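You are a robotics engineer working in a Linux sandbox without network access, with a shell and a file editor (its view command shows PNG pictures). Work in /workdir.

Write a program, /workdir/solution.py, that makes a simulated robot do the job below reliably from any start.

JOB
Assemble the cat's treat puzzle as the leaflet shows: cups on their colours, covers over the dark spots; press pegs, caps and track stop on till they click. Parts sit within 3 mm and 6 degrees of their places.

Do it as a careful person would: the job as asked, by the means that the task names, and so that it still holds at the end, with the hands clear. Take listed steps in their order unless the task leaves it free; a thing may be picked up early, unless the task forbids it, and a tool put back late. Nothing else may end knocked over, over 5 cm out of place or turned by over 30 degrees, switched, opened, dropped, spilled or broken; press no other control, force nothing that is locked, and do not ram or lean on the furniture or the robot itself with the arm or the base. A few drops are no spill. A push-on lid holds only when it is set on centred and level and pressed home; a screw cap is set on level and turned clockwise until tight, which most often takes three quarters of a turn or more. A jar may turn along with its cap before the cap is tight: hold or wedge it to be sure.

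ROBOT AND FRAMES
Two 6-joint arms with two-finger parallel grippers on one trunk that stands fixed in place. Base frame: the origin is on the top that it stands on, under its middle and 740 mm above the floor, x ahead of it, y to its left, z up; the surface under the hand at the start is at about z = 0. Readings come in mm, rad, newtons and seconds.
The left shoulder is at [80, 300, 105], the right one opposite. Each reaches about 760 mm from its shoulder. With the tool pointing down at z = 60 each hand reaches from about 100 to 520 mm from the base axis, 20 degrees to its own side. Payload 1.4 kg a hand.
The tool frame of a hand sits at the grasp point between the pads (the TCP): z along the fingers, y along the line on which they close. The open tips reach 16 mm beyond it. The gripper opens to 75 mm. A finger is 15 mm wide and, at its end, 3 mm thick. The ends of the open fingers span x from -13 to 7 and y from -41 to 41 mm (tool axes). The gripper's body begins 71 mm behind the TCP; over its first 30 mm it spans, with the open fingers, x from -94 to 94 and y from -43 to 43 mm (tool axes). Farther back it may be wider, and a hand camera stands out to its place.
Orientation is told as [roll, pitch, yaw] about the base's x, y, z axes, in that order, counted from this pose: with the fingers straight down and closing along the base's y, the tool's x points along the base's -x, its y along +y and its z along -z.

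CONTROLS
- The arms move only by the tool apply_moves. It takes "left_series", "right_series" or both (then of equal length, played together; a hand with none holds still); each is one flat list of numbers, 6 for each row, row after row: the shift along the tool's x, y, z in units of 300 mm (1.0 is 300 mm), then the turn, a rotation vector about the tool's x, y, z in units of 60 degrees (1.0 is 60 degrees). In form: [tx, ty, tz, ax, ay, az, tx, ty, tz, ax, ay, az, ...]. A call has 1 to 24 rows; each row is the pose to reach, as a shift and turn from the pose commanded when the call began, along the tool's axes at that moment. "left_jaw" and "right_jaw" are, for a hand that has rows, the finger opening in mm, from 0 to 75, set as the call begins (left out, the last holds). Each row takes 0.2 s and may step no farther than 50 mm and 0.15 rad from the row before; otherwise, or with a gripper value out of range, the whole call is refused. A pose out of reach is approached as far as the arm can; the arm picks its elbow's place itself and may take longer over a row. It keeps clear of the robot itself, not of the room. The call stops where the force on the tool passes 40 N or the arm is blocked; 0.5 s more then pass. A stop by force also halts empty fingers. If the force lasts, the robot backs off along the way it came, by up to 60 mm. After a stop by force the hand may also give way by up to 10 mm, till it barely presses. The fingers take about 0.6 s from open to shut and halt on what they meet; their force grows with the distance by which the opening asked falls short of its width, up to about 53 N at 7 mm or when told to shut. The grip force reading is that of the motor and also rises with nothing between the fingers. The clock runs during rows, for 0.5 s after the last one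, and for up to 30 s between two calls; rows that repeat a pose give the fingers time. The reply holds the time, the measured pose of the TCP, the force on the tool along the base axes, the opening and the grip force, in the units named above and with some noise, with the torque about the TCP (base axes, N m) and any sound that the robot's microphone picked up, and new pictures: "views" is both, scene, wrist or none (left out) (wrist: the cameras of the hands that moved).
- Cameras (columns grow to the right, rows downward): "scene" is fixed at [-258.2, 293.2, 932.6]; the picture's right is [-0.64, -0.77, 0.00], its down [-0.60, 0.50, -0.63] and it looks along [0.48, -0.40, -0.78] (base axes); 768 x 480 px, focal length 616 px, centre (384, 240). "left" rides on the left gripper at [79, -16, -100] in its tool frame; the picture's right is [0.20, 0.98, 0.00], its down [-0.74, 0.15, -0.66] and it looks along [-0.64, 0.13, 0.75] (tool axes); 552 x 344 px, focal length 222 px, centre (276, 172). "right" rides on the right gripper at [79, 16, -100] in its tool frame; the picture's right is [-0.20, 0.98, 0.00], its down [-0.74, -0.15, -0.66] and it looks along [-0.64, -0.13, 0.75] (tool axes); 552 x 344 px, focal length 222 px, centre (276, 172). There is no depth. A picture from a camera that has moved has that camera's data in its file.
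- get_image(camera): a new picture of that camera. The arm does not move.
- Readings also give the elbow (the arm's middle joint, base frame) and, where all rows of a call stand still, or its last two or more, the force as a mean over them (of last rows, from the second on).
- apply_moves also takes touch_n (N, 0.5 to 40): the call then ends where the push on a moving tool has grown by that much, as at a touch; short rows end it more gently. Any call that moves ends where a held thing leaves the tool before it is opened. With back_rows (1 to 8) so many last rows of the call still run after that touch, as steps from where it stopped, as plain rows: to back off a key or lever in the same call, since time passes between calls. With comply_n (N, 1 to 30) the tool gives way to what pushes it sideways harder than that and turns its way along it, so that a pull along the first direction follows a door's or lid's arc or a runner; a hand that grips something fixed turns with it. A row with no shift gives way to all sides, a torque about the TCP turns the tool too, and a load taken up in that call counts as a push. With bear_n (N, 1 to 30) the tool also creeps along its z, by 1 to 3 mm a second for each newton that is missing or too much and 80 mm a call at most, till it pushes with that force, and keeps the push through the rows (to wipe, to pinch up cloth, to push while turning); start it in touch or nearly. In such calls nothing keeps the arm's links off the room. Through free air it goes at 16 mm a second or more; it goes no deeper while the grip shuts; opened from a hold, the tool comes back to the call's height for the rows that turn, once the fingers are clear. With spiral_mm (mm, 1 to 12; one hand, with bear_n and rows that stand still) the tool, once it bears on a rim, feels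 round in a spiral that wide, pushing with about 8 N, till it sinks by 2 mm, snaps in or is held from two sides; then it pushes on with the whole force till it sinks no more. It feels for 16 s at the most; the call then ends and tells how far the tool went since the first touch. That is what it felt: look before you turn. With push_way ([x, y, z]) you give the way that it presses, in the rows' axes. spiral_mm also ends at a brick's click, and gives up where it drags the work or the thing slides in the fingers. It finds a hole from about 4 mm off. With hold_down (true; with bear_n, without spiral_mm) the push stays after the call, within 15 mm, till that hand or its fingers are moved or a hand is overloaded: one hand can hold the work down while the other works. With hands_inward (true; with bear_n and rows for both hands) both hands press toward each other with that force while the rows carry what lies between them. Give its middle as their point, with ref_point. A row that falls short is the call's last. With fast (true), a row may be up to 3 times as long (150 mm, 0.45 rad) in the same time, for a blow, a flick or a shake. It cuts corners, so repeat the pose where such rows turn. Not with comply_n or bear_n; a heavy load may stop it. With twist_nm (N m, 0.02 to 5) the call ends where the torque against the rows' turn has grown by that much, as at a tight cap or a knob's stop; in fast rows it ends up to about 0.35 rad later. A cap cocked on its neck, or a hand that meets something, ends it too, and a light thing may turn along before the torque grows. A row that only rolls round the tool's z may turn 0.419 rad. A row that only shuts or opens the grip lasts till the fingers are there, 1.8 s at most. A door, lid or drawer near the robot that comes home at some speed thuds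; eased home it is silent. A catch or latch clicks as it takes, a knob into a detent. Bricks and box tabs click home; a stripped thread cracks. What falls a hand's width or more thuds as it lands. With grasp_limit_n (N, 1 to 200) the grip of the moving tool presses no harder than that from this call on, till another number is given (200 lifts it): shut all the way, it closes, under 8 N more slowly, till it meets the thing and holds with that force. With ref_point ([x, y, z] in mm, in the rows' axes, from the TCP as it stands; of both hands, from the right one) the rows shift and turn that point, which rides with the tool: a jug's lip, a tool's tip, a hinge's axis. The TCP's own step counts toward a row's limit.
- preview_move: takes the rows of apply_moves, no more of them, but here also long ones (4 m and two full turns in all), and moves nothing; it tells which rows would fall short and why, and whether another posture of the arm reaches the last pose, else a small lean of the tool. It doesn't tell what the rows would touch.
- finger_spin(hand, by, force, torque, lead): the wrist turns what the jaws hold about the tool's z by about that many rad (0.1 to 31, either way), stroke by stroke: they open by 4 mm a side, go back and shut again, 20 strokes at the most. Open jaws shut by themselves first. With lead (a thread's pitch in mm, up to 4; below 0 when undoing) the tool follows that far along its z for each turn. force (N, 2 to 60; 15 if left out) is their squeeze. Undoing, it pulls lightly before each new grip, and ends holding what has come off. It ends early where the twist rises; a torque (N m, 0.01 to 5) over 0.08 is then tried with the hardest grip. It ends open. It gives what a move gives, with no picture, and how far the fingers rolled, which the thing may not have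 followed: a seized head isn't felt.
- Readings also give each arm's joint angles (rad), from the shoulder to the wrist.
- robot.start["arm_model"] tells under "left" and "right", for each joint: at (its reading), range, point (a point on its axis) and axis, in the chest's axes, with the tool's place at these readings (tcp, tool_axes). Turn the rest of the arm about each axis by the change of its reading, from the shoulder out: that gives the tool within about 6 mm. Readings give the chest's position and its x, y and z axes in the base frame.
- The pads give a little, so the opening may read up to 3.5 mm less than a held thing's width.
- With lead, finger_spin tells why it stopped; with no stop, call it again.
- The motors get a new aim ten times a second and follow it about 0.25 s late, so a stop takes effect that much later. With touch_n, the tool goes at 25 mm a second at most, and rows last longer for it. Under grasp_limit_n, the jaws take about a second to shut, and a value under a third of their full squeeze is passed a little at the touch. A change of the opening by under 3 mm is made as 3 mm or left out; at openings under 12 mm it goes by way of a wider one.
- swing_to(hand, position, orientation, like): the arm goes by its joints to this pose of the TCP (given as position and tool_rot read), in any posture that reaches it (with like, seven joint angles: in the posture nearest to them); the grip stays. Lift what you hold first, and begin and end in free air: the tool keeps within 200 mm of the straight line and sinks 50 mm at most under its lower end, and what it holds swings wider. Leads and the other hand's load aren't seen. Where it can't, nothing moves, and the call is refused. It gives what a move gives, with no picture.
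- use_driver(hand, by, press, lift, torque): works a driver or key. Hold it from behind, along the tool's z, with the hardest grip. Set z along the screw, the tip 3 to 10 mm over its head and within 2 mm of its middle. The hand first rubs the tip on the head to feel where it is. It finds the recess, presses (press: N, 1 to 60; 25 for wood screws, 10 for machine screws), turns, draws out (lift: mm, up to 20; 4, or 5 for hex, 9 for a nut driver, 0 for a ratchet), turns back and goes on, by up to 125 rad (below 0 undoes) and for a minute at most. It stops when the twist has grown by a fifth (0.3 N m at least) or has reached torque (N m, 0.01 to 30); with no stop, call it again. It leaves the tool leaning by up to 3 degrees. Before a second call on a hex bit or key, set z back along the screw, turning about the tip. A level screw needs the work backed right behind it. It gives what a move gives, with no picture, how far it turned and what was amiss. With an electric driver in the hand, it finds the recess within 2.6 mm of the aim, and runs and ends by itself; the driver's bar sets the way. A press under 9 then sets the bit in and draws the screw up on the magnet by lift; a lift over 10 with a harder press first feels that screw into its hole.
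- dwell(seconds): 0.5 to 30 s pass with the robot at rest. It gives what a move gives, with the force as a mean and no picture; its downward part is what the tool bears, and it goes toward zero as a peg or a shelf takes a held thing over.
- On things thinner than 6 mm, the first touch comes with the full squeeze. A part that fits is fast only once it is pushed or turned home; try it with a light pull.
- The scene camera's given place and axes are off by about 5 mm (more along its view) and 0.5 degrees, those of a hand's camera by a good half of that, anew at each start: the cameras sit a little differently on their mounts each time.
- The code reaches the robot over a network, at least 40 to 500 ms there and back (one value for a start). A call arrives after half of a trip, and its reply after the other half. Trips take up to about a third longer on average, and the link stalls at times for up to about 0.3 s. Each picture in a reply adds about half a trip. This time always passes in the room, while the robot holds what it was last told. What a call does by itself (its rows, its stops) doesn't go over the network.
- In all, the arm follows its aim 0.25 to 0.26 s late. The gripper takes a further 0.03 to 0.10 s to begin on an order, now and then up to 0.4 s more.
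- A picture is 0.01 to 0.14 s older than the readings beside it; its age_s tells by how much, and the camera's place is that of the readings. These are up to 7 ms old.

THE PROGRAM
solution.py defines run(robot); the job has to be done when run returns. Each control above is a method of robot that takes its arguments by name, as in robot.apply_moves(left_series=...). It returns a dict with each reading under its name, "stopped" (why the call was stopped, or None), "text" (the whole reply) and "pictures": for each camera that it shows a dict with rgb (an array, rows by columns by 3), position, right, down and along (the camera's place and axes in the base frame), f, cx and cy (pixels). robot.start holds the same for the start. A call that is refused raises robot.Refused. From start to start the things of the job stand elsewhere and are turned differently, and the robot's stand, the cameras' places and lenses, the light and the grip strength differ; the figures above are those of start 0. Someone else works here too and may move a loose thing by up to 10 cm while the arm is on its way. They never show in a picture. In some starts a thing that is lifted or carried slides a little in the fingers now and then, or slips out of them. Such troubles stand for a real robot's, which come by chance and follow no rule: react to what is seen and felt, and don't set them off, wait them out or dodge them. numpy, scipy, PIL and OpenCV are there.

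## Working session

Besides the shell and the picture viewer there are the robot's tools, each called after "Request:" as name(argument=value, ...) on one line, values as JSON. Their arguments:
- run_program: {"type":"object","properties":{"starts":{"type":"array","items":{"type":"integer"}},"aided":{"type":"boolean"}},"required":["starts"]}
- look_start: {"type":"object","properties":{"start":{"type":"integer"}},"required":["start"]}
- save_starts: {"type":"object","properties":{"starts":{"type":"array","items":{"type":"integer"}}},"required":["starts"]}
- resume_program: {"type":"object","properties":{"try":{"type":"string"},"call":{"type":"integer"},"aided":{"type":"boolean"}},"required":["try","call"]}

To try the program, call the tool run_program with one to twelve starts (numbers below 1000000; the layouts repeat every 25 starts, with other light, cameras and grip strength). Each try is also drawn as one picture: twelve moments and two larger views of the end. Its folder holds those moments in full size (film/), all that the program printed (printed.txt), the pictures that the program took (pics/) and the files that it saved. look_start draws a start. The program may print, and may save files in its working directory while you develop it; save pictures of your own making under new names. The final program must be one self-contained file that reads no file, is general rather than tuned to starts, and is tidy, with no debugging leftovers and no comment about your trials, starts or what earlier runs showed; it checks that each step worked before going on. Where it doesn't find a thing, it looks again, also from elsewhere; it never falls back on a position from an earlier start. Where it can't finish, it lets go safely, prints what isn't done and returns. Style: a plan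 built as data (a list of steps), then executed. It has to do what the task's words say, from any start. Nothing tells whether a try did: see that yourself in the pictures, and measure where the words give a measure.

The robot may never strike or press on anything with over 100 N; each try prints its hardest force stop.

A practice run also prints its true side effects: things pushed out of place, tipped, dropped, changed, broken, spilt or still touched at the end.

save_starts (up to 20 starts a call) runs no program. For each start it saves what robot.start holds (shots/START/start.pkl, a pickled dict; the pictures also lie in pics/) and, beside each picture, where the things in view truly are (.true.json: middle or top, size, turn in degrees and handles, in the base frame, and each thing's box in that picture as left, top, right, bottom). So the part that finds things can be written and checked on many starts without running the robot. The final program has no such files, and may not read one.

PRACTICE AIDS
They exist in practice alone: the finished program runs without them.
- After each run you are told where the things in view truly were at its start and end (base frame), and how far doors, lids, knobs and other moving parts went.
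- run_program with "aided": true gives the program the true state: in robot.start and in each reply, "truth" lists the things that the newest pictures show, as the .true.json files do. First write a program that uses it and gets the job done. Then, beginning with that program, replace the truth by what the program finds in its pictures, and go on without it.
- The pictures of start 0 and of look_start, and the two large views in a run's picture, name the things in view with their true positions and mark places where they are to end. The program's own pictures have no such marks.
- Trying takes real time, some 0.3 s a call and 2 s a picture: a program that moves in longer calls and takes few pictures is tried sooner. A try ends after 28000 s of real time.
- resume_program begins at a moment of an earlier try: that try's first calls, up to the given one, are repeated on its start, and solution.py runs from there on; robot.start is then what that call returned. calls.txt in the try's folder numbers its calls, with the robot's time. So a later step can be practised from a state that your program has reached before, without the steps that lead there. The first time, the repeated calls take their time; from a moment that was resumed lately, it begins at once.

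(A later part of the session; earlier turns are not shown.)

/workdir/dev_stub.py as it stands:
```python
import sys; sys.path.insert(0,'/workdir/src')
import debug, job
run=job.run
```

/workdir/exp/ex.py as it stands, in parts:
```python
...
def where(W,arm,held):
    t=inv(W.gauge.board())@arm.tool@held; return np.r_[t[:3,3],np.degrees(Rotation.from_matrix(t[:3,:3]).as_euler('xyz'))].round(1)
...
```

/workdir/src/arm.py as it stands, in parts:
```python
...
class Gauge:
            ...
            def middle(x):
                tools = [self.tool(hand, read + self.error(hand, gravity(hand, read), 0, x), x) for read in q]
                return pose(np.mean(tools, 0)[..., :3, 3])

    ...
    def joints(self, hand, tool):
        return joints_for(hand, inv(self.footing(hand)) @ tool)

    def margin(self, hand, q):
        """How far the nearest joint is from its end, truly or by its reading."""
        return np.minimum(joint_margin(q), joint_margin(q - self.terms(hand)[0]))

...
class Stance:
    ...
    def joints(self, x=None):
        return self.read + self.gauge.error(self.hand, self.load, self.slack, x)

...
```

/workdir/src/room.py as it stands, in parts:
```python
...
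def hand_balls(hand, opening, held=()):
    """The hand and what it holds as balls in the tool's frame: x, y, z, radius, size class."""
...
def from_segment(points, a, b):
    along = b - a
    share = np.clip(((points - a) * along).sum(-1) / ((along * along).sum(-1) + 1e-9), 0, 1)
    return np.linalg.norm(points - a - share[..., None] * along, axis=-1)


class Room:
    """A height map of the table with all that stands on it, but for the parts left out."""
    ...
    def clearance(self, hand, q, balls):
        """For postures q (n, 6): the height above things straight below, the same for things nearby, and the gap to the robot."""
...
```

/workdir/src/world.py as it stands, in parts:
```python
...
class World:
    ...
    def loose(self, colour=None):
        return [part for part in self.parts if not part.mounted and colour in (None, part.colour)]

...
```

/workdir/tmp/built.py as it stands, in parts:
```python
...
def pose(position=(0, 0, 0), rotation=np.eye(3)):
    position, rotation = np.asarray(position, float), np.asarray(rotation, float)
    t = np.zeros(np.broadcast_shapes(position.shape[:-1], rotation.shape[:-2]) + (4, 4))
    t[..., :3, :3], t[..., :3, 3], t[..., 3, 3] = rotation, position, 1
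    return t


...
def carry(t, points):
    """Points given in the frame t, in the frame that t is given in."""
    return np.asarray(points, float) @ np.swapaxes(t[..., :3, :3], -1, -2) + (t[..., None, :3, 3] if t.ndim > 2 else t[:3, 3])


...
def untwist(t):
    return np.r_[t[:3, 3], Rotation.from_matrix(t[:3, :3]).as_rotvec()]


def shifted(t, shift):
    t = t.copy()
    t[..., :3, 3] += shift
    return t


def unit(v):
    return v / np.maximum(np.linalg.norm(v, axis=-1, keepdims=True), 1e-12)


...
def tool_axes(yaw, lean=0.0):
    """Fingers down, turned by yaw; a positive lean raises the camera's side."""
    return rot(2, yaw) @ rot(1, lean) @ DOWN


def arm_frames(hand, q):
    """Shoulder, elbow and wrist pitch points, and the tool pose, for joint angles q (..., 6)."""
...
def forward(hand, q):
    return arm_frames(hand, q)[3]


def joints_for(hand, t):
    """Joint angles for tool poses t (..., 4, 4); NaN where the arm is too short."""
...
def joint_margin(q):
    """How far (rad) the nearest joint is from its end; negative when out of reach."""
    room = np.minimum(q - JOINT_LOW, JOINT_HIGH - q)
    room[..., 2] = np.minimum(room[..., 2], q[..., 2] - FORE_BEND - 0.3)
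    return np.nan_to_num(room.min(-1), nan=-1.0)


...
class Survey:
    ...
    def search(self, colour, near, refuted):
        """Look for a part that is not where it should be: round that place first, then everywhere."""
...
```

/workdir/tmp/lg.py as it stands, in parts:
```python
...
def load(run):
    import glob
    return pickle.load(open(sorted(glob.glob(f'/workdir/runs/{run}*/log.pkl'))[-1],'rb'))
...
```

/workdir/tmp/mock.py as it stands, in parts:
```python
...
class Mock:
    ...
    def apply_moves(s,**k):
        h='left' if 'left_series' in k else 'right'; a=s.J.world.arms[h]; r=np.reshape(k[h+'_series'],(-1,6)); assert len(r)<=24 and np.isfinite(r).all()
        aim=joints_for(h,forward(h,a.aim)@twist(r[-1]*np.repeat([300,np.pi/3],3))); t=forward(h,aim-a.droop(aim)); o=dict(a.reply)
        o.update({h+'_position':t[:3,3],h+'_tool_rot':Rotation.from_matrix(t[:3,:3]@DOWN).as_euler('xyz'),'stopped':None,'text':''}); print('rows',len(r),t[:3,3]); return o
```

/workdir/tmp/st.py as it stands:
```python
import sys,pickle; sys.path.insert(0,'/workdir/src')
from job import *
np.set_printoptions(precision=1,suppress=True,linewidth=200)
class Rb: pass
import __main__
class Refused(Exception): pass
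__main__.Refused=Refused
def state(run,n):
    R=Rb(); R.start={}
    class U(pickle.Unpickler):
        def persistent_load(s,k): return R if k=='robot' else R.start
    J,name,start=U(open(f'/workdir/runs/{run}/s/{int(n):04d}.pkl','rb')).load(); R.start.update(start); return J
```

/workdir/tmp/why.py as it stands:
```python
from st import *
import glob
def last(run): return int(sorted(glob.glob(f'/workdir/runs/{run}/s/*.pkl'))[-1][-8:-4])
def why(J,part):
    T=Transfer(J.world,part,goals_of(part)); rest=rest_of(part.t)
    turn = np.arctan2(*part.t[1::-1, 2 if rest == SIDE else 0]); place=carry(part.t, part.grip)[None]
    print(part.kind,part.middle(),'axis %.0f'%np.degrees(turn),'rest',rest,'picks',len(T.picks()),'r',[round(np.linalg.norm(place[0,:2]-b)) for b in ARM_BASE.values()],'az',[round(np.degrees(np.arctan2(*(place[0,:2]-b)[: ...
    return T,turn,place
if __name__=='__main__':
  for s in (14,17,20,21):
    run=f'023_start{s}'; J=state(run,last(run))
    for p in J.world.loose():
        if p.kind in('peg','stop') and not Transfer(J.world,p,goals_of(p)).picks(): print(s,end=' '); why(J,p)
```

```bash
cd /workdir/tmp; cat > why2.py <<'E'
from why import *
def scan(J,p,hand,rolls=(0,),rise=40):
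    room=Room(J.world,[p]); G=J.world.gauge
    turn=np.arctan2(*p.t[1::-1,2]); L=np.arange(-60,55,5)
    print(p.kind,p.middle(),hand,'rows: yaw off (deg from axis), cols lean',L[0],'..',L[-1],' R reach, r reach high, B below, G gap, g gap high, . ok')
    for yaw in range(0,360,15):
      s=''
      for roll in rolls:
        ax=tool_axes(turn+deg(yaw),deg(L))@rot(0,deg(roll)); T=pose(carry(p.t,p.grip)-ax@PAD,ax)
        lo,hi=G.joints(hand,T),G.joints(hand,shifted(T,(0,0,rise))); m1,m2=G.margin(hand,lo),G.margin(hand,hi)
        balls=hand_balls(hand,p.width+13)
        b,n,g=room.clearance(hand,np.nan_to_num(lo),balls); g2=room.clearance(hand,np.nan_to_num(hi),balls)[2]
        s+=''.join('R' if m1[k]<.035 else 'B' if b[k]<-.5 else 'G' if g[k]<5 else 'r' if m2[k]<.035 else 'g' if g2[k]<5 else '.' for k in range(len(L)))+' '
      if set(s)-set('R '): print('%3d'%yaw,s)
if __name__=='__main__':
  for s,c,hs in ((14,(117,-221),HANDS),(20,(123,-360),['right']),(20,(542,-670),['right']),(21,(180,265),HANDS)):
    run=f'023_start{s}'; J=state(run,last(run)); p=min(J.world.loose(),key=lambda p:np.linalg.norm(p.middle()[:2]-c))
    for h in hs: scan(J,p,h)
E
python why2.py
```

```text
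peg [ 117.3 -220.9    8.4] left rows: yaw off (deg from axis), cols lean -60 .. 50  R reach, r reach high, B below, G gap, g gap high, . ok
 30 RRRRRRRRRRRRRRRRRBBBBBR 
 45 RRRRRRRRRRRRRRBBBBBBBBB 
 90 BBBBBBBBRRRRRRRRRRRRRRR 
105 BBBBBBBBBRRRRRRRRRRRRRR 
120 BBBBBBBBBRRRRRRRRRRRRRR 
135 BBBBBBBBBRRRRRRRRRRRRRR 
150 BBBBBBBBBRRRRRRRRRRRRRR 
165 BBBBBBBBBRRRRRRRRRRRRRR 
180 BBBBBBBBBRRRRRRRRRRRRRR 
195 BBBBBBBBBRRRRRRRRRRRRRR 
210 BBBBBBBBBRRRRRRRRRRRRRR 
225 BBBBBBBRRRRRRRRRRRRRRRR 
270 RRRRRRRRRRRRRBBBBBBBBBB 
peg [ 117.3 -220.9    8.4] right rows: yaw off (deg from axis), cols lean -60 .. 50  R reach, r reach high, B below, G gap, g gap high, . ok
  0 RRRRRRBBBBBBBBBBBBBBBBB 
 15 RRRRRRRBBBBBBBBBBBBBBBB 
 30 RRRRRRRRRBBBBBBBBBBBBBB 
 45 RRRRRRRRRRRBBBBBBBBBBBB 
 60 RRRRRRRRRRRRBBBBBBBBBBB 
 75 RRRRRRRRRRRRRRBBBBBRRRR 
 90 RRRRRRRRRRRRRRRRBBRRRRR 
105 RRRRRRRRRRRRRRRRRRRRBBB 
120 RRRRRRRRRRRRRRRRBRBBBBB 
135 RRRRRRRRRRRRRRBBBBBBBBB 
150 RRRRRRRRRRRRBBBBBBBBBBB 
165 RRRRRRRRRRBBBBBBBBBBBBB 
180 RRRRRRRRRBBBBBBBBBBBBBB 
195 RRRRRRRBBBBBBBBBBBBBBBB 
210 RRRRRBBBBBBBBBBBBBBBBBB 
225 RRRRBBBBBBBBBBB.....BBB 
240 RRRBBBBBBBBBG.......BBB 
255 RRRBBBBBBBBBBBBBBBBBBBB 
270 RRRBBBBBBBBBBBBBBBBBBBB 
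285 RRRRRBBBBBBBBBBBBBBBBBB 
300 RRRBBBBBBBBBBBBBBBBBBBB 
315 RRRBBBBBBBBBBBBBBBBBBBB 
330 RRRBBBBBBBBBBBBBBBBBBBB 
345 RRRRBBBBBBBBBBBBBBBBBBB 
peg [ 123.1 -359.9    8.3] right rows: yaw off (deg from axis), cols lean -60 .. 50  R reach, r reach high, B below, G gap, g gap high, . ok
  0 RRRRRRRRRRRRBBBBBBBBBBB 
 15 RRRRRRRRRRRRRBBBBBBBBBB 
 30 RRRRRRRRRRRRRRBRRBBBBBB 
 45 RRRRRRRRRRRRRRRRRRBBBBB 
 75 RRRRRRRRRRRRRBBBBRRRRRR 
 90 RRRRRRRRRRRRBBBBBBBRRRR 
105 RRRRRRRRRRBBBBBBBBBBBBB 
120 RRRRRRRRRBBBBBBBBBBBBBB 
135 RRRRRRRRBBBBBBBBBBBBBBB 
150 RRRRRRBBBBBBBBBBBBBBBBB 
165 RRRRRBBBBBBBBBBBBBBBBBB 
180 RRRRBBBBBBBBBBBBBBBBBBB 
195 RRRRBBBBBBBBBBBBBBBBBBB 
210 RRRRRBBBBBBBBBBBBBBBBBB 
225 RRRRRRBBBBBBBBBBBBBBBBB 
240 RRRRRBBBBBBBBBBBBBBBBBB 
255 RRRRBBBBBBBBBBBBBBBBBBB 
270 RRRRBBBBBBBBBBBBBBBBBBB 
285 RRRRRBBBBBBBBBBBBBBBBBB 
300 RRRRRRBBBBBBBBBBBBBBBBB 
315 RRRRRRRBBBBBBBBBBBBBBBB 
330 RRRRRRRRRBBBBBBBBBBBBBB 
345 RRRRRRRRRRBBBBBBBBBBBBB 
stop [ 542.2 -670.2    9.6] right rows: yaw off (deg from axis), cols lean -60 .. 50  R reach, r reach high, B below, G gap, g gap high, . ok
165 BBBRRRRRRRRRRRRRRRRRRRR 
180 BBBBBRRRRRRRRRRRRRRRRRR 
195 BB...rRRRRRRRRRRRRRRRRR 
210 BB....RRRRRRRRRRRRRRRRR 
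225 BB....rRRRRRRRRRRRRRRRR 
240 BB....RRRRRRRRRRRRRRRRR 
255 BB...rRRRRRRRRRRRRRRRRR 
270 BB.rRRRRRRRRRRRRRRRRRRR 
peg [180.4 264.8   8.3] left rows: yaw off (deg from axis), cols lean -60 .. 50  R reach, r reach high, B below, G gap, g gap high, . ok
  0 RRBBBBBGGGGGGGBBBBBBBBB 
 15 RBBBBBBGGGGGGBBBBBBBBBB 
 30 BBBBBBBGGGGGGBBBBBBBBBB 
 45 RRRRBBBGGGGGGBBBBBBBBBB 
 60 BBBBBBBGGGGGGBBBBBBBBBB 
 75 RBBBBBBGGGGGG.BBBBBBBBB 
 90 RRBBBBBGG....BBBBBBBBBB 
105 RRRBGGGGGG...BBBBBBBBBB 
120 RRRRGGGGGGG..BBBBBBBBBB 
135 RRRRRRGG.GGG..BBBBBBBBB 
150 RRRRRRRRGGGGGGGGGBBBBBB 
165 RRRRRRRRRRRGGGGBBBBBBBB 
180 RRRRRRRRRRRRRBBBBBBBBBB 
195 RRRRRRRRRRRRRRRBBBBBBBB 
210 RRRRRRRRRRRRRRRRRBBBRRR 
240 RRRRRRRRRRRRRRRRRRBBRRR 
255 RRRRRRRRRRRRRRRBBBBBBBB 
270 RRRRRRRRRRRRRBBBBBBBBBB 
285 RRRRRRRRRRRGBBBBBBBBBBB 
300 RRRRRRRRGGGGBBBBBBBBBBB 
315 RRRRRR.GG.GGG...BBBBBBB 
330 RRRRRGGGGGG......BBBBBB 
345 RRRGGGGGGG....BBBBBBBBB 
peg [180.4 264.8   8.3] right rows: yaw off (deg from axis), cols lean -60 .. 50  R reach, r reach high, B below, G gap, g gap high, . ok
 75 BBRRRRRRRRRRRRRRRRRRRRR 
 90 BBBBBBRRRRRRRRRRRRRRRRR 
105 BBBBBBBRRRRRRRRRRRRRRRR 
120 BBBBGGGRRRRRRRRRRRRRRRR 
135 BBBGGGGRRRRRRRRRRRRRRRR 
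150 BBGGGGGRRRRRRRRRRRRRRRR 
165 BBBBGGGRRRRRRRRRRRRRRRR 
180 BBBBBBRRRRRRRRRRRRRRRRR 
195 BBBBBRRRRRRRRRRRRRRRRRR 
255 RRRRRRRRRRRRRRRRRRRRBBB 
```

```bash
cd /workdir/tmp; cat selfc.py | head -40; echo ----; cat selfc2.py | head -50; ls ../exp; grep -l preview ../exp/*
```

```text
import sys,re,glob; sys.path.insert(0,'/workdir/exp')
from ex import *
from scipy.optimize import least_squares, minimize
D=[]
for f in sorted(glob.glob('/workdir/runs/011*/prev.pkl')):
    for hand,Q,t in pickle.load(open(f,'rb')):
        m=re.search(r'\(row (\d+): ([^;]*); short by ([\d.]+) mm and ([\d.]+) rad',t)
        if not m: D+=[(hand,Q[-1],0,f),(hand,Q[-3],0,f)]; continue
        k=int(m.group(1))-1
        if 'body' in m.group(2) and float(m.group(4))<0.5 and k>6: D+=[(hand,Q[k],1,f),(hand,Q[k-1],0,f)]
print(len(D),sum(d[2] for d in D))
def seg(p,a,b):
    d=b-a; t=np.clip(((p-a)*d).sum(-1)/(d*d).sum(-1),0,1); return np.linalg.norm(p-a-t[...,None]*d,axis=-1)
F=[arm_frames(d[0],d[1]) for d in D]; S,E,K,T=[np.array([f[i] for f in F]) for i in range(4)]
sg=np.array([1 if d[0]=='left' else -1 for d in D]); Bs=np.c_[np.full(len(D),60.),300*sg,0*sg]; y=np.array([d[2] for d in D])
names=['tip','fing','body','back','cam','stalk','wrist','fore']
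P0=dict(tipx=-3,tipy=38,tipz=8,tipr=8,fx=-25,fy=45,fz=-35,fr=25,bx=-44,by=25,bz=-85,br=45,b2z=-125,b2r=40,cx=79,cy=16,cz=-105,cr=25,sx=30,sz=-110,sr=20,wr=40,forer=30,
 baser=45,baseh=50,shr=45,upr=35,poler=40,polex=-50,footr=55,footh=20,plater=90)
def clear(p):
    c=lambda v:T[:,:3,3]+np.einsum('nij,nj->ni',T[:,:3,:3],np.broadcast_to(v,(len(T),3)))
    sp=[(c([p['tipx'],s*p['tipy'],p['tipz']]),p['tipr'],'tip') for s in(-1,1)]+[(c([p['fx'],s*p['fy'],p['fz']]),p['fr'],'fing') for s in(-1,1)]+[(c([p['bx'],s*p['by'],p['bz']]),p['br'],'body') for s in(-1,1)]
    sp+=[(c([-44,0,p['b2z']]),p['b2r'],'back'),(c(np.c_[np.full(len(T),p['cx']),-sg*p['cy'],np.full(len(T),p['cz'])]),p['cr'],'cam'),(c([p['sx'],0,p['sz']]),p['sr'],'stalk'),(c(-TCP_FROM_WRIST),p['wr'],'wrist'),(K,p['forer'],'knuckle')]
    z=np.array([0,0,1.]); ob=[(Bs,Bs+z*p['baseh'],p['baser'],'base'),(S,S+z*.1,p['shr'],'sh'),(S,E,p['upr'],'up'),(0*Bs,0*Bs+[p['polex'],0,400],p['poler'],'pole'),(0*Bs,0*Bs+z*p['footh'],p['footr'],'foot')]
    return np.array([seg(q,a,b)-r-R for q,r,n in sp for a,b,R,m in ob]),[n+'-'+m for q,r,n in sp for a,b,R,m in ob]
keys=list(P0); x0=np.array([P0[k] for k in keys],float)
def res(x):
    c=clear(dict(zip(keys,x)))[0].min(0); return np.r_[np.maximum(0,np.where(y,c+.5,.5-c)),(x-x0)*.1]
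f=least_squares(res,x0,loss='soft_l1',f_scale=2); p=dict(zip(keys,f.x)); print({k:round(float(v)) for k,v in p.items()})
c,N=clear(p); m=c.min(0); w=np.array(N)[c.argmin(0)]
for n in np.unique(w):
    k=w==n
    if (y[k]==1).any(): print(n,(y[k]==1).sum(),'hit: clearance pct50/90/100',np.percentile(m[k&(y==1)],[50,90,100]).round(0),' free min/5%',np.percentile(m[k&(y==0)],[0,5]).round(0) if (y[k]==0).any() else '')
for i in np.argsort(-m*y)[:12]: print(D[i][3][14:25],D[i][0],D[i][1],T[i,:3,3].round(0),w[i],m[i].round(0))
----
exec(open('selfc.py').read().split("names=[")[0])
q=np.array([d[1] for d in D]); ok=(T[:,1,3]*sg>-60)&(T[:,0,3]>-30)
S,E,K,T,sg,Bs,y,q=[a[ok] for a in (S,E,K,T,sg,Bs,y,q)]; D=[d for d,o in zip(D,ok) if o]; print(len(D))
P0=dict(by=50,bx0=8,bx1=-94,bz0=-65,bz1=-101,cx=82,cy=19,cz=-110,cr=18,sr=12,mr=33,wr=40,forer=35,
 baser=20,baseh=50,shr=45,shz=105,shout=20,upr=44,poler=22,polex=-115,footr=45,footh=57,plx=40,ply=105,plh=57,plc=0,plt=0.0,poley=0,pole0=28,upx=0,upz=0)
def clear(p):
    sp=[]
    for s in(-1,1):
        for z,n,f,o,_,_ in FINGER[[1,2,3,4,5,6]]:
            z=min(z,16); sp+=[((n,s*(37.5+o),z),0,'fing'),((f,s*(37.5+.8*o),z),0,'fing'),(((n+f)/2,s*(37.5+.9*o),z),0,'fing')]
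        for x in np.linspace(p['bx0'],p['bx1'],4):
            for z in (p['bz0'],p['bz1']): sp+=[((x,s*p['by'],z),0,'body'),((x,s*p['by']/3,z),0,'body')]
    sp+=[((-44,0,-125),p['mr'],'mot'),((-44,0,-166),p['wr'],'wrist'),((p['cx'],p['cy'],p['cz']),p['cr'],'cam'),((p['cx']/2,p['cy']/2,p['cz']),p['sr'],'stalk')]
    V=np.array([s[0] for s in sp],float); R=np.array([s[1] for s in sp]+[p['forer']]*3); N=[s[2] for s in sp]+['fore']*3
    V=V[None]*np.c_[0*sg+1,-sg,0*sg+1][:,None]; V=np.einsum('nij,nkj->nki',T[:,:3,:3],V)+T[:,None,:3,3]
    V=np.concatenate([V,np.stack([K,.7*K+.3*E,.4*K+.6*E],1)],1)
    z=np.array([0,0,1.]); S2=Bs+(S-Bs)*[p['shout']/20,p['shout']/20,p['shz']/105]
    ob=[(Bs,Bs+z*p['baseh'],p['baser'],'base'),(S2,S2+z*.1,p['shr'],'sh'),(S,E,p['upr'],'up'),(0*Bs+[p['pole0'],0,0],0*Bs+[p['polex'],p['poley'],400],p['poler'],'pole'),(0*Bs,0*Bs+z*p['footh'],p['footr'],'foot')]
    c=[seg(V,a[:,None],b[:,None])-R-r for a,b,r,m in ob]; c[2][:,-3:]=99
    d=np.abs(V-Bs[:,None]-[p['plc'],0,0])-[p['plx'],p['ply'],p['plh']]; d[...,1]+=V[...,2]*p['plt']; c.append(np.linalg.norm(np.maximum(d,0),axis=-1)+np.minimum(d.max(-1),0)-R)
    return np.concatenate(c,1).T,[n+'-'+m for m in [o[3] for o in ob]+['plate'] for n in N]
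exec('keys'+open('selfc.py').read().split("\nkeys")[1])
__pycache__
base.py
dev.py
ex.py
ex2.pygrep: ../exp/__pycache__: Is a directory
```

View /workdir/runs/023_start20/film.png

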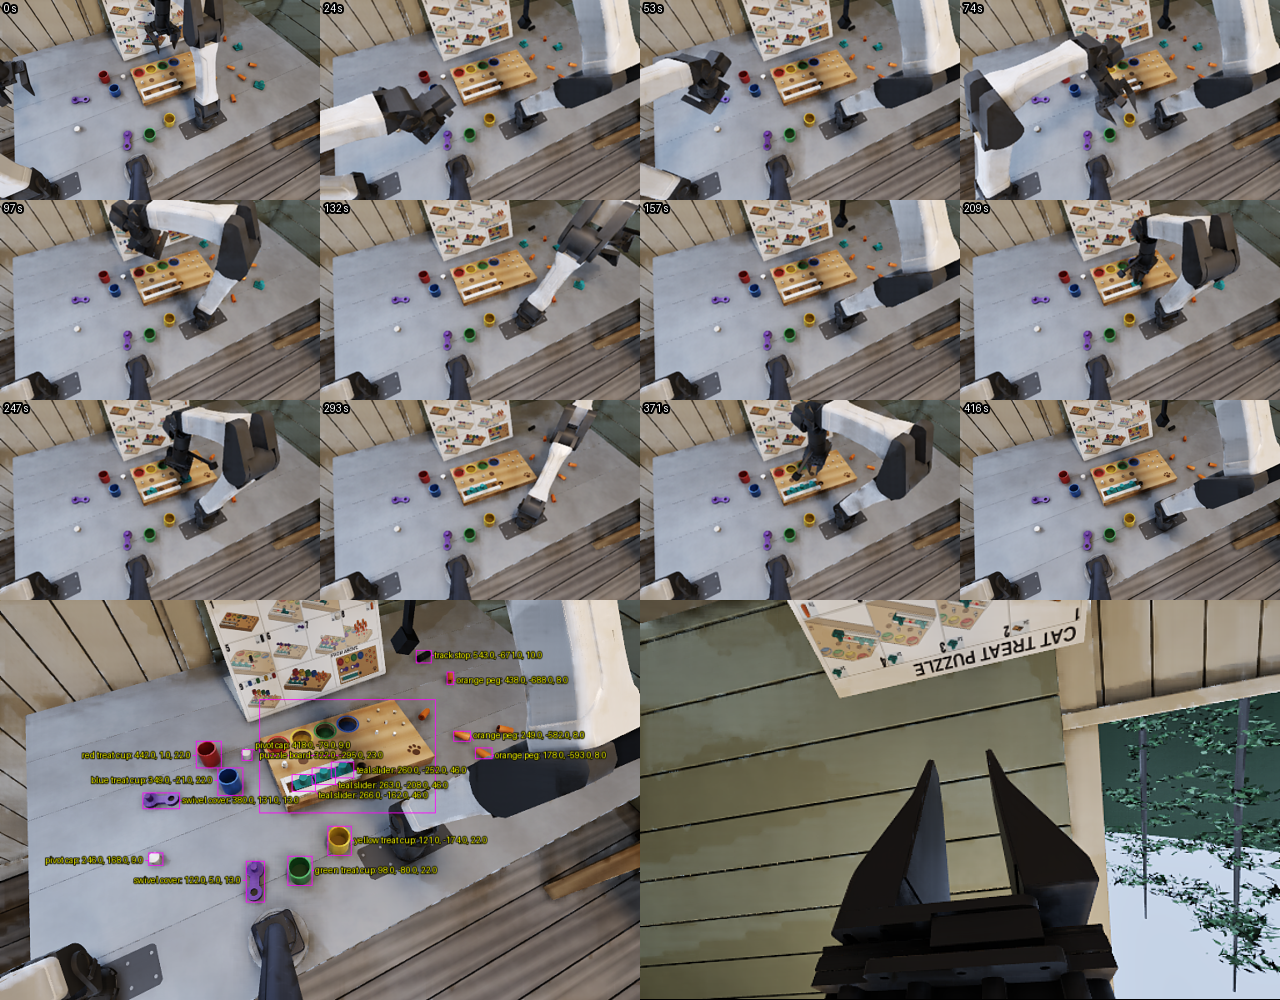

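```bash
cd /workdir
cat > exp/probe.py <<'E'
import sys,pickle; sys.path.insert(0,'/workdir/src')
from job import *
def pts(op):
    P=[]
    for s in(-1,1):
        for z,n,f,o,_,_ in FINGER[1:]:
            z=16 if z>14 else z
            P+=[(x,s*(op/2+o*k),z) for x,k in((n,1),(f,.8),((n+f)/2,.9))]
    return np.array(P)
def dists(hand,q,op):
    S,E,K,T=arm_frames(hand,q); B=np.r_[ARM_BASE[hand],0]
    b=hand_balls(hand,op); b=b[b[:,4]>=2]; b=np.r_[np.c_[pts(op),np.zeros(len(pts(op)))],b[:,:4]]
    V=carry(T,b[:,:3]); d=np.abs(V-B-(2,0,0))-(39,94,57)
    plate=(np.linalg.norm(np.maximum(d,0),axis=-1)+np.minimum(d.max(-1),0)-b[:,3]).min(1)
    sh=(np.linalg.norm(V-B-(0,0,105),axis=-1)-66-b[:,3]).min(1); up=(from_segment(V,S[:,None],E[:,None])-42-b[:,3]).min(1)
    return np.stack([plate,sh,up],1)
def cases(hand,op,n,rng):
    B=np.r_[ARM_BASE[hand],0]; out=[]
    while len(out)<n:
        N=4000; az=rng.uniform(-2.2,2.2,N); r=rng.uniform(60,170,N); P=B+np.c_[r*np.cos(az),r*np.sin(az),rng.uniform(8,45,N)]
        ax=tool_axes(rng.uniform(-np.pi,np.pi,N),deg(rng.uniform(-50,45,N)))@rot(0,deg(rng.uniform(-30,30,N)))
        T=pose(P,ax); q=joints_for(hand,T); ok=joint_margin(q)>.03; T,q,az=T[ok],q[ok],az[ok]
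        D=dists(hand,q,op); k=np.flatnonzero(np.abs(D.min(1))<3)
        for i in k:
            G=np.array([(dists(hand,joints_for(hand,shifted(T[i],e))[None],op).min()-D[i].min()) for e in np.eye(3)])
            if not np.isfinite(G).all() or np.linalg.norm(G)<.3: continue
            G=unit(G); line=np.array([shifted(T[i],G*s) for s in np.r_[40,np.arange(18,-17,-2.)]]); Q=joints_for(hand,line)
            if (joint_margin(Q)>.01).all() and np.abs(np.diff(Q,axis=0)).max()<.4 and dists(hand,Q[:1],op).min()>18 and rng.random()<(1,.5,.5)[D[i].argmin()]: out.append(Q)
    return out[:n]
def run(robot):
    rng=np.random.default_rng(int(abs(robot.start['left_position'][0])*10)); log=[]
    for hand in HANDS:
        for op in (24,50):
            aim=np.array([0,0.0,1.9,1.2,0,0]); t=forward(hand,aim)
            robot.swing_to(hand=hand,position=t[:3,3].tolist(),orientation=Rotation.from_matrix(t[:3,:3]@DOWN).as_euler('xyz').tolist())
            robot.apply_moves(**{hand+'_series':[0.]*24,hand+'_jaw':op})
            for Q in cases(hand,op,130,rng):
                mid=aim.copy(); mid[[0,5]]=Q[0][[0,5]]
                A=np.r_[np.linspace(aim,mid,4)[1:],np.linspace(mid,Q[0],3)[1:-1],Q]
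                rows=[untwist(x)/np.repeat([300,np.pi/3],3) for x in inv(t)@forward(hand,A)]
                try: o=robot.preview_move(**{hand+'_series':np.ravel(rows).tolist()})['text']
                except robot.Refused as e: o='REFUSED '+str(e)
                log.append((hand,op,A,o))
            pickle.dump(log,open('prev.pkl','wb'))
        robot.swing_to(hand=hand,position=[320,ARM_BASE[hand][1],390],orientation=[0,-1.0,0])
if __name__=='__main__':
    import time; t=time.time(); c=cases('left',24,20,np.random.default_rng(0)); print(len(c),c[0].shape,time.time()-t, forward('left',np.array([0,0.0,1.9,1.2,0,0]))[:3,3])
E
python exp/probe.py && cat > solution.py <<'E'
import sys; sys.path.insert(0,'/workdir/exp')
import probe
run=probe.run
E
```

```text
20 (19, 6) 0.9286532402038574 [297.3 300.  104.7]
```

Request:
run_program(starts=[20,14,17], aided=true)

```text
start 20: the program ran to its end; ended at 219 s after 530 calls; force stops 0; side effects: none; picture: runs/024_start20/film.png
truly, at the start (base frame, mm): puzzle board middle [322.0, -295.0, 23.0], turned -93.0 degrees; red treat cup middle [442.0, 1.0, 22.0], turned 30.0 degrees; yellow treat cup middle [121.0, -174.0, 22.0], turned -178.0 degrees; green treat cup middle [98.0, -80.0, 22.0], turned -167.0 degrees; blue treat cup middle [349.0, -21.0, 22.0], turned 117.0 degrees; teal slider middle [107.0, -638.0, 16.0], turned -144.0 degrees; teal slider middle [451.0, -557.0, 16.0], turned -173.0 degrees; teal slider middle [352.0, -712.0, 16.0], turned -95.0 degrees; swivel cover middle [380.0, 131.0, 13.0], turned 69.0 degrees; swivel cover middle [122.0, 5.0, 13.0], turned -22.0 degrees; track stop middle [543.0, -671.0, 10.0], turned -77.0 degrees; pivot cap middle [246.0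, 168.0, 9.0], turned -117.0 degrees; pivot cap middle [418.0, -79.0, 9.0], turned -161.0 degrees; orange peg middle [100.0, -481.0, 8.0], turned -28.0 degrees; orange peg middle [438.0, -688.0, 8.0], turned -38.0 degrees; orange peg middle [249.0, -582.0, 8.0], turned 37.0 degrees
truly, at the end (base frame, mm): puzzle board middle [322.0, -295.0, 23.0], turned -93.0 degrees; red treat cup middle [442.0, 1.0, 22.0], turned 30.0 degrees; yellow treat cup middle [121.0, -174.0, 22.0], turned -178.0 degrees; green treat cup middle [98.0, -80.0, 22.0], turned -167.0 degrees; blue treat cup middle [349.0, -21.0, 22.0], turned 117.0 degrees; teal slider middle [451.0, -557.0, 16.0], turned -173.0 degrees; teal slider middle [352.0, -712.0, 16.0], turned -95.0 degrees; swivel cover middle [380.0, 131.0, 13.0], turned 69.0 degrees; swivel cover middle [122.0, 5.0, 13.0], turned -22.0 degrees; track stop middle [543.0, -671.0, 10.0], turned -77.0 degrees; pivot cap middle [246.0, 168.0, 9.0], turned -117.0 degrees; pivot cap middle [418.0, -79.0, 9.0], turned -161.0 degrees; orange peg middle [438.0, -688.0, 8.0], turned -38.0 degrees; orange peg middle [249.0, -582.0, 8.0], turned 37.0 degrees; orange peg middle [178.0, -593.0, 8.0], turned 15.0 degrees; orange peg middle [349.0, -541.0, 8.0], turned -62.0 degrees

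start 14: the program ran to its end; ended at 50 s after 530 calls; force stops 0; side effects: none; picture: runs/024_start14/film.png
truly, at the start (base frame, mm): puzzle board middle [325.0, 100.0, 23.0], turned -90.0 degrees; red treat cup middle [339.0, 509.0, 22.0], turned 172.0 degrees; yellow treat cup middle [90.0, 136.0, 22.0], turned -100.0 degrees; green treat cup middle [314.0, 396.0, 22.0], turned -24.0 degrees; blue treat cup middle [230.0, 610.0, 22.0], turned -72.0 degrees; teal slider middle [490.0, 124.0, 16.0], turned 48.0 degrees; teal slider middle [155.0, -12.0, 16.0], turned 174.0 degrees; teal slider middle [248.0, -231.0, 16.0], turned 30.0 degrees; swivel cover middle [550.0, 507.0, 13.0], turned -174.0 degrees; swivel cover middle [160.0, 321.0, 13.0], turned -161.0 degrees; track stop middle [467.0, -109.0, 10.0], turned -106.0 degrees; pivot cap middle [246.0, 407.0, 9.0], turned 153.0 degrees; pivot cap middle [193.0, 442.0, 9.0], turned 87.0 degrees; orange peg middle [394.0, -137.0, 8.0], turned 22.0 degrees; orange peg middle [265.0, -160.0, 8.0], turned 83.0 degrees; orange peg middle [236.0, -348.0, 8.0], turned 52.0 degrees
truly, at the end (base frame, mm): puzzle board middle [325.0, 100.0, 23.0], turned -90.0 degrees; red treat cup middle [339.0, 509.0, 22.0], turned 172.0 degrees; yellow treat cup middle [90.0, 136.0, 22.0], turned -100.0 degrees; green treat cup middle [314.0, 396.0, 22.0], turned -24.0 degrees; blue treat cup middle [230.0, 610.0, 22.0], turned -72.0 degrees; teal slider middle [490.0, 124.0, 16.0], turned 48.0 degrees; teal slider middle [155.0, -12.0, 16.0], turned 174.0 degrees; swivel cover middle [550.0, 507.0, 13.0], turned -174.0 degrees; swivel cover middle [160.0, 321.0, 13.0], turned -161.0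 degrees; pivot cap middle [246.0, 407.0, 9.0], turned 153.0 degrees; pivot cap middle [193.0, 442.0, 9.0], turned 87.0 degrees; orange peg middle [236.0, -348.0, 8.0], turned 52.0 degrees; orange peg middle [174.0, -328.0, 8.0], turned 127.0 degrees; orange peg middle [396.0, -378.0, 8.0], turned 51.0 degrees

start 17: the program ran to its end; ended at 80 s after 530 calls; force stops 0; side effects: none; picture: runs/024_start17/film.png
truly, at the start (base frame, mm): puzzle board middle [325.0, -200.0, 23.0], turned -90.0 degrees; red treat cup middle [105.0, 33.0, 22.0], turned -1.0 degrees; yellow treat cup middle [386.0, 138.0, 22.0], turned -134.0 degrees; green treat cup middle [313.0, 304.0, 22.0], turned 36.0 degrees; teal slider middle [254.0, -693.0, 16.0], turned 39.0 degrees; teal slider middle [139.0, -431.0, 16.0], turned -143.0 degrees; teal slider middle [415.0, -558.0, 16.0], turned -67.0 degrees; swivel cover middle [166.0, 219.0, 13.0], turned 71.0 degrees; swivel cover middle [564.0, 146.0, 13.0], turned 61.0 degrees; track stop middle [337.0, -460.0, 10.0], turned 157.0 degrees; pivot cap middle [468.0, 36.0, 9.0], turned 63.0 degrees; pivot cap middle [231.0, 163.0, 9.0], turned -63.0 degrees; orange peg middle [465.0, -428.0, 8.0], turned -4.0 degrees; orange peg middle [477.0, -221.0, 8.0], turned 1.0 degrees; orange peg middle [515.0, -633.0, 8.0], turned 58.0 degrees; orange peg middle [508.0, -526.0, 8.0], turned 26.0 degrees
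truly, at the end (base frame, mm): puzzle board middle [325.0, -200.0, 23.0], turned -90.0 degrees; red treat cup middle [105.0, 33.0, 22.0], turned -1.0 degrees; yellow treat cup middle [386.0, 138.0, 22.0], turned -134.0 degrees; green treat cup middle [313.0, 304.0, 22.0], turned 36.0 degrees; blue treat cup middle [157.0, -209.0, 22.0], turned 152.0 degrees; teal slider middle [254.0, -693.0, 16.0], turned 39.0 degrees; teal slider middle [139.0, -431.0, 16.0], turned -143.0 degrees; teal slider middle [415.0, -558.0, 16.0], turned -67.0 degrees; swivel cover middle [166.0, 219.0, 13.0], turned 71.0 degrees; swivel cover middle [564.0, 146.0, 13.0], turned 61.0 degrees; track stop middle [337.0, -460.0, 10.0], turned 157.0 degrees; pivot cap middle [468.0, 36.0, 9.0], turned 63.0 degrees; orange peg middle [465.0, -428.0, 8.0], turned -4.0 degrees; orange peg middle [477.0, -221.0, 8.0], turned 1.0 degrees; orange peg middle [515.0, -633.0, 8.0], turned 58.0 degrees; orange peg middle [508.0, -526.0, 8.0], turned 26.0 degrees
```

```bash
cd /workdir; cp dev_stub.py solution.py; cd tmp; cat > sc3.py <<'E'
import sys,re,glob,pickle,collections; sys.path.insert(0,'/workdir/exp')
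from probe import *
D=[]; C=collections.Counter(); ex={}
for f in sorted(glob.glob('/workdir/runs/024*/prev.pkl')):
    for hand,op,Q,t in pickle.load(open(f,'rb')):
        m=re.search(r'\(row (\d+): ([^;]*); short by ([\d.]+) mm and ([\d.]+) rad',t)
        key=(m.group(2)[:50],int(m.group(1))>6) if m else t[:40]; C[key]+=1; ex[key]=t
        if not m and 'REFUSED' not in t: D+=[(hand,op,Q[-1],None)]
        elif m and 'body' in m.group(2) and int(m.group(1))>6: k=int(m.group(1))-1; D+=[(hand,op,Q[k-1],Q[k])]
if __name__=='__main__':
    for k,v in C.items(): print(k,v)
    print(ex[max(C,key=C.get)])
    for op in (24,50):
        d=np.array([dists(h,b[None],op)[0] for h,o,a,b in D if o==op and b is not None])
        for j,n in enumerate(('plate','sh','up')): k=d.argmin(1)==j; print(op,n,k.sum(),np.percentile(d[k,j],[0,5,25,50,75,95,100]).round(1))
        d=np.array([dists(h,a[None],op)[0] for h,o,a,b in D if o==op and b is None]); print(' free',np.bincount(d.argmin(1)))
E
python sc3.py
```

```text
("the arm would meet the robot's body", False) 255
("the arm would meet the robot's body", True) 1081
every row is in reach 151
('joint 6 at its end (1 is at the shoulder)', False) 73
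right hand would fall short: row 18, 19, 20, 21, 22, 23 (row 18: the arm would meet the robot's body; short by 4.0 mm and 0.0 rad; no clear posture reaches the last pose from here; it does with the tool turned by [-0.227, 0.122, 0.035] rad about the base axes)
24 plate 290 [-16.5 -12.2  -4.1  -0.3   6.4  13.3  17.5]
24 sh 157 [-18.5 -16.2 -13.4 -10.4  -4.5   4.4  13.8]
24 up 73 [-13.8 -13.   -8.5  -5.8  -3.4   3.6   8.6]
 free [41 52  7]
50 plate 329 [-18.1  -9.   -2.3   1.6   7.9  13.6  17.2]
50 sh 165 [-18.4 -16.1 -12.4  -7.1  -3.    4.9  12.2]
50 up 67 [-15.7 -11.4  -8.6  -5.5  -3.5  -1.    8.5]
 free [24 21  6]
```

```bash
cd /workdir/tmp; cat > sc4.py <<'E'
from sc3 import *
def dense(op):
    P=[]
    F=FINGER[1:].copy(); F[0,0]=16
    for z in np.arange(16,-62,-3.):
        n,f,o=[np.interp(-z,-F[:,0],F[:,k]) for k in(1,2,3)]
        for u in np.linspace(0,1,2+int((n-f)/4)):
            P+=[(n+(f-n)*u,s*(op/2+o*(1-.2*u)),z) for s in(-1,1)]
    return np.array(P)
if __name__=='__main__':
    V=np.concatenate([(carry(forward(h,a),dense(op))-np.r_[ARM_BASE[h],0]) for h,op,a,b in D])
    V[:,1]=abs(V[:,1])
    for z0 in (0,10,20,30,40,50,60,70):
        k=(V[:,2]>z0)&(V[:,2]<z0+10); s=''
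        for y in range(0,120,10):
            m=k&(V[:,1]>=y)&(V[:,1]<y+10)&(V[:,0]>-5); s+='%4.0f'%V[m,0].min() if m.any() else '   -'
        print('z%2d min x by |y| 0..110:'%z0,s)
E
python sc4.py
```

```text
z 0 min x by |y| 0..110:   35  38  40  27  30  25  25  14   7  -5  -4  -5
z10 min x by |y| 0..110:   32  37  25  24  33  28  29  30  17  -4  -5  -5
z20 min x by |y| 0..110:   34  37  29  27  26  36  34  33  28   8  -5  -5
z30 min x by |y| 0..110:   38  39  36  29  33  40  40  40  36  27  -4  -5
z40 min x by |y| 0..110:   45  44  41  33  36  40  41  40  34  27  -0  -5
z50 min x by |y| 0..110:   49  45  42  39  39  39  37  35  29  16  -5  -5
z60 min x by |y| 0..110:   51  51  44  42  39  35  27  17  15  -5  -5  -5
z70 min x by |y| 0..110:   54  54  51  43  38  33  24  14  -1  -5  -5  -5
```

```bash
cd /workdir/tmp; cat > sc5.py <<'E'
from sc3 import *
from scipy.optimize import least_squares
for f in sorted(glob.glob('/workdir/runs/011*/prev.pkl')):
    for hand,Q,t in pickle.load(open(f,'rb')):
        m=re.search(r'\(row (\d+): ([^;]*); short by ([\d.]+) mm and ([\d.]+) rad',t)
        if m and 'body' in m.group(2) and float(m.group(4))<.5 and int(m.group(1))>7:
            k=int(m.group(1))-1; T=forward(hand,Q[k])
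            if T[1,3]*(1 if hand=='left' else -1)>130: D.append((hand,75,Q[k-1],Q[k]))
R=[(h,op,a,0) for h,op,a,b in D]+[(h,op,b,1) for h,op,a,b in D if b is not None]
F=[arm_frames(r[0],r[2]) for r in R]; S,E,K,T=[np.array([f[i] for f in F]) for i in range(4)]
B=np.array([np.r_[ARM_BASE[r[0]],0] for r in R]); OP=np.array([r[1] for r in R],float); Y=np.array([r[3] for r in R]); SG=np.sign(B[:,1]); q=np.array([r[2] for r in R])
S,E,K=S-B,E-B,K-B; T=shifted(T,-B); R1=rot(2,q[:,0]); R2=R1@rot(1,q[:,1])
def segseg(a,b,c,d):
    u,v,w=b-a,d-c,a-c; A=(u*u).sum(-1)+1e-9; Bq=(u*v).sum(-1); Cq=(v*v).sum(-1)+1e-9; Dq=(u*w).sum(-1); Eq=(v*w).sum(-1)
    s=np.clip((Bq*Eq-Cq*Dq)/(A*Cq-Bq*Bq+1e-6),0,1); t=np.clip((Bq*s+Eq)/Cq,0,1); s=np.clip((Bq*t-Dq)/A,0,1)
    return np.linalg.norm(w+s[...,None]*u-t[...,None]*v,axis=-1)
mv=lambda M,v:np.einsum('nij,nj->ni',M,np.broadcast_to(v,(len(M),3)))
P0=dict(f1=[-3,2,10,-20,10,-45,8],f2=[-15,10,-20,-70,15,-55,12],body=[-44,-30,-82,-44,30,-82,30],body2=[-44,0,-90,-44,0,-166,30],cam=[80,16,-110,80,16,-110,15],stalk=[0,0,-100,60,10,-110,10],
  base=[0,-60,38,0,60,38,40],sh=[0,0,80,15,0,105,55],up=[0,0,0,0,0,264,42])
def clear(p):
    G=[]
    for n,v in p.items():
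        if n[0]=='f': G+=[(n,*[T[:,:3,3]+mv(T[:,:3,:3],np.c_[0*OP+w[0],s*(OP/2+w[1]),0*OP+w[2]]) for w in (v[:3],v[3:6])],v[6]) for s in(-1,1)]
        elif n[:4] in('body','cam','stal'): G+=[(n,*[T[:,:3,3]+mv(T[:,:3,:3],np.c_[0*OP+w[0],(-SG if n[0]!='b' else 1+0*OP)*w[1],0*OP+w[2]]) for w in (v[:3],v[3:6])],v[6])]
    O=[]
    for n,v in p.items():
        if n[:4]=='base': O+=[(n,0*S+v[:3],0*S+v[3:6],v[6])]
        if n[:2]=='sh': O+=[(n,mv(R1,v[:3]),mv(R1,v[3:6]),v[6])]
        if n[:2]=='up': O+=[(n,S+mv(R2,v[:3]),S+mv(R2,v[3:6]),v[6])]
    return np.array([segseg(a,b,c,d)-r-s for n,a,b,r in G for m,c,d,s in O]),[g[0]+'-'+o[0] for g in G for o in O]
def fit(P0,w=.03,it=40):
    keys=list(P0); x0=np.concatenate([P0[k] for k in keys]).astype(float); un=lambda x:dict(zip(keys,x.reshape(-1,7)))
    def res(x): c=clear(un(x))[0].min(0); return np.r_[np.maximum(0,np.where(Y,c+.3,.3-c)),(x-x0)*w]
    f=least_squares(res,x0,loss='soft_l1',f_scale=1.5,max_nfev=it); return un(f.x),f.cost
def report(p):
    for k,v in p.items(): print(k,np.round(v).astype(int).tolist())
    c,N=clear(p); m=c.min(0); w=np.array(N)[c.argmin(0)]
    for n in np.unique(w):
        k=w==n
        if (Y[k]==1).any(): print('%-12s'%n,(Y[k]==1).sum(),'hit 50/90/100',np.percentile(m[k&(Y==1)],[50,90,100]).round(1),'free 0/10',np.percentile(m[k&(Y==0)],[0,10]).round(1) if (Y[k]==0).any() else '')
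if __name__=='__main__':
    p,c=fit(P0); print(c); report(p); pickle.dump(p,open('sc5.pkl','wb'))
E
time python sc5.py
```

```text
1754.7717162115168
f1 [2, 1, 2, -40, 8, -27, 11]
f2 [0, 11, -49, -85, 15, -69, 18]
body [-6, -37, -77, -3, 35, -78, 13]
body2 [-45, -3, -90, -44, 2, -166, 33]
cam [93, 27, -109, 95, 19, -106, 11]
stalk [-2, 13, -101, 74, 13, -110, 14]
base [0, -70, 43, 1, 70, 43, 36]
sh [-3, 3, 83, 7, 0, 106, 51]
up [-5, 0, 0, -43, -2, 261, 46]
body-base    14 hit 50/90/100 [-0.1  2.5  3.3] free 0/10 [-3.3 -0.6]
body-up      67 hit 50/90/100 [-0.1  3.4  5.3] free 0/10 [-7.4 -2.2]
body2-base   1 hit 50/90/100 [-0.1 -0.1 -0.1] free 0/10 [1.8 3.9]
body2-up     8 hit 50/90/100 [-1.4 -0.2 -0.1] free 0/10 [0.1 0.2]
cam-base     15 hit 50/90/100 [-3.8  1.9 10.5] free 0/10 [-12.3  -5.6]
cam-sh       29 hit 50/90/100 [-2.6  1.   2.5] free 0/10 [-6.3 -2.3]
cam-up       273 hit 50/90/100 [-1.6  1.4  5.8] free 0/10 [-4.6 -1.4]
f1-base      464 hit 50/90/100 [-1.2  2.4 14. ] free 0/10 [-12.5  -2.4]
f1-sh        1 hit 50/90/100 [-13.2 -13.2 -13.2] free 0/10 
f1-up        42 hit 50/90/100 [-7.5 -0.7  2.2] free 0/10 [0.2 1.7]
f2-base      308 hit 50/90/100 [-1.   2.4  6.2] free 0/10 [-21.1  -2.4]
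f2-sh        42 hit 50/90/100 [-6.2  0.6  3.8] free 0/10 [-2.6  1.1]
f2-up        174 hit 50/90/100 [-3.1  0.6  4.7] free 0/10 [-4.7 -0.8]
stalk-base   11 hit 50/90/100 [0.9 4.3 7.2] free 0/10 [-4.3 -2.4]
stalk-sh     11 hit 50/90/100 [0.  4.5 7. ] free 0/10 [-2.3 -0.3]
stalk-up     12 hit 50/90/100 [-0.7  0.8  1.6] free 0/10 [-3.8 -2.3]
real	1m12.575s
user	1m15.152s
sys	0m0.518s
```

```bash
cd /workdir/tmp; cat > sc6.py <<'E'
from sc5 import *
import sc5
def balls(p):
    out=[]
    for n,v in p.items():
        L=np.linspace(v[:3],v[3:6],5)
        if n[0]=='f': out+=[(n,np.c_[0*OP+w[0],s*(OP/2+w[1]),0*OP+w[2]],v[6]) for w in L for s in(-1,1)]
        elif n[:4] in('body','cam'): out+=[(n,np.c_[0*OP+w[0],(-SG if n[0]!='b' else 1+0*OP)*w[1],0*OP+w[2]],v[6]) for w in L]
    return out
def clear(p):
    G=balls(p); V=np.stack([g[1] for g in G],1)@T[:,:3,:3].transpose(0,2,1)+T[:,None,:3,3]; r=np.array([g[2] for g in G]); O=[]
    for n,v in p.items():
        if n[:4]=='base': O+=[(n,0*S+v[:3],0*S+v[3:6],v[6])]
        if n[:2]=='sh': O+=[(n,mv(R1,v[:3]),mv(R1,v[3:6]),v[6])]
        if n[:2]=='up': O+=[(n,S+mv(R2,v[:3]),S+mv(R2,v[3:6]),v[6])]
    return np.concatenate([from_segment(V,c[:,None],d[:,None])-r-s for m,c,d,s in O],1).T,[g[0]+'-'+o[0] for o in O for g in G]
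sc5.clear=clear
p=pickle.load(open('sc5.pkl','rb')); del p['stalk']; p['cam']=np.array([0,12,-100,94,21,-108,13.]); p['f3']=np.array([0,6,-22,-62,11,-46,10.])
p,c=fit(p,.05,30); print(c); report(p); pickle.dump(p,open('sc6.pkl','wb'))
m=clear(p)[0].min(0)
for op in (24,50,75): print(op,np.percentile(m[(OP==op)&(Y==1)],[50,90,97,100]).round(1),np.percentile(m[(OP==op)&(Y==0)],[0,3,10]).round(1))
E
time python sc6.py
```

```text
1447.1478101631278
f1 [4, 2, 7, -39, 10, -21, 9]
f2 [2, 19, -58, -87, 21, -64, 14]
body [-7, -41, -76, -4, 40, -77, 11]
body2 [-43, 1, -90, -47, 0, -170, 36]
cam [2, -2, -106, 93, 21, -108, 16]
base [1, -71, 43, 1, 70, 44, 34]
sh [-12, -5, 81, 3, 0, 104, 53]
up [-10, 1, 1, -50, -2, 260, 48]
f3 [1, 7, -27, -38, 10, -41, 15]
body-base    10 hit 50/90/100 [0.1 3.2 3.7] free 0/10 [-3.2 -0.4]
body-up      42 hit 50/90/100 [-0.1  1.3  6.4] free 0/10 [-6.  -1.8]
body2-base   1 hit 50/90/100 [0.2 0.2 0.2] free 0/10 [2.  3.8]
body2-up     8 hit 50/90/100 [-1.4 -0.1  0.4] free 0/10 [-0.1  0. ]
cam-base     25 hit 50/90/100 [-0.9  4.4  8.7] free 0/10 [-11.9  -5.5]
cam-sh       34 hit 50/90/100 [-2.2  1.7  9.6] free 0/10 [-2.7 -0.8]
cam-up       289 hit 50/90/100 [-1.6  1.7  5.7] free 0/10 [-5.5 -1.8]
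f1-base      367 hit 50/90/100 [-1.3  2.3 14.6] free 0/10 [-13.2  -2.2]
f1-up        31 hit 50/90/100 [-5.9 -0.3  2.7] free 0/10 [0.1 3.1]
f2-base      168 hit 50/90/100 [-0.7  2.4  4.7] free 0/10 [-21.4  -1.8]
f2-sh        14 hit 50/90/100 [-2.2 -0.6  1.8] free 0/10 [3.  4.4]
f2-up        170 hit 50/90/100 [-1.6  0.8  2.6] free 0/10 [-4.7 -0.6]
f3-base      246 hit 50/90/100 [-0.9  1.3  4.7] free 0/10 [-5.2 -1.4]
f3-sh        2 hit 50/90/100 [-6.3 -1.4 -0.2] free 0/10 [1.7 3. ]
f3-up        65 hit 50/90/100 [-10.4  -2.2   5.9] free 0/10 [-3.1  0.7]
24 [-0.7  1.9  3.5 14.6] [-11.9  -3.9  -1.9]
50 [-0.7  2.2  3.7  8.7] [-9.1 -3.7 -1.7]
75 [-6.4 -0.   1.9  5.9] [-21.4  -3.1   0.7]
real	3m21.894s
user	2m31.809s
sys	0m46.171s
```

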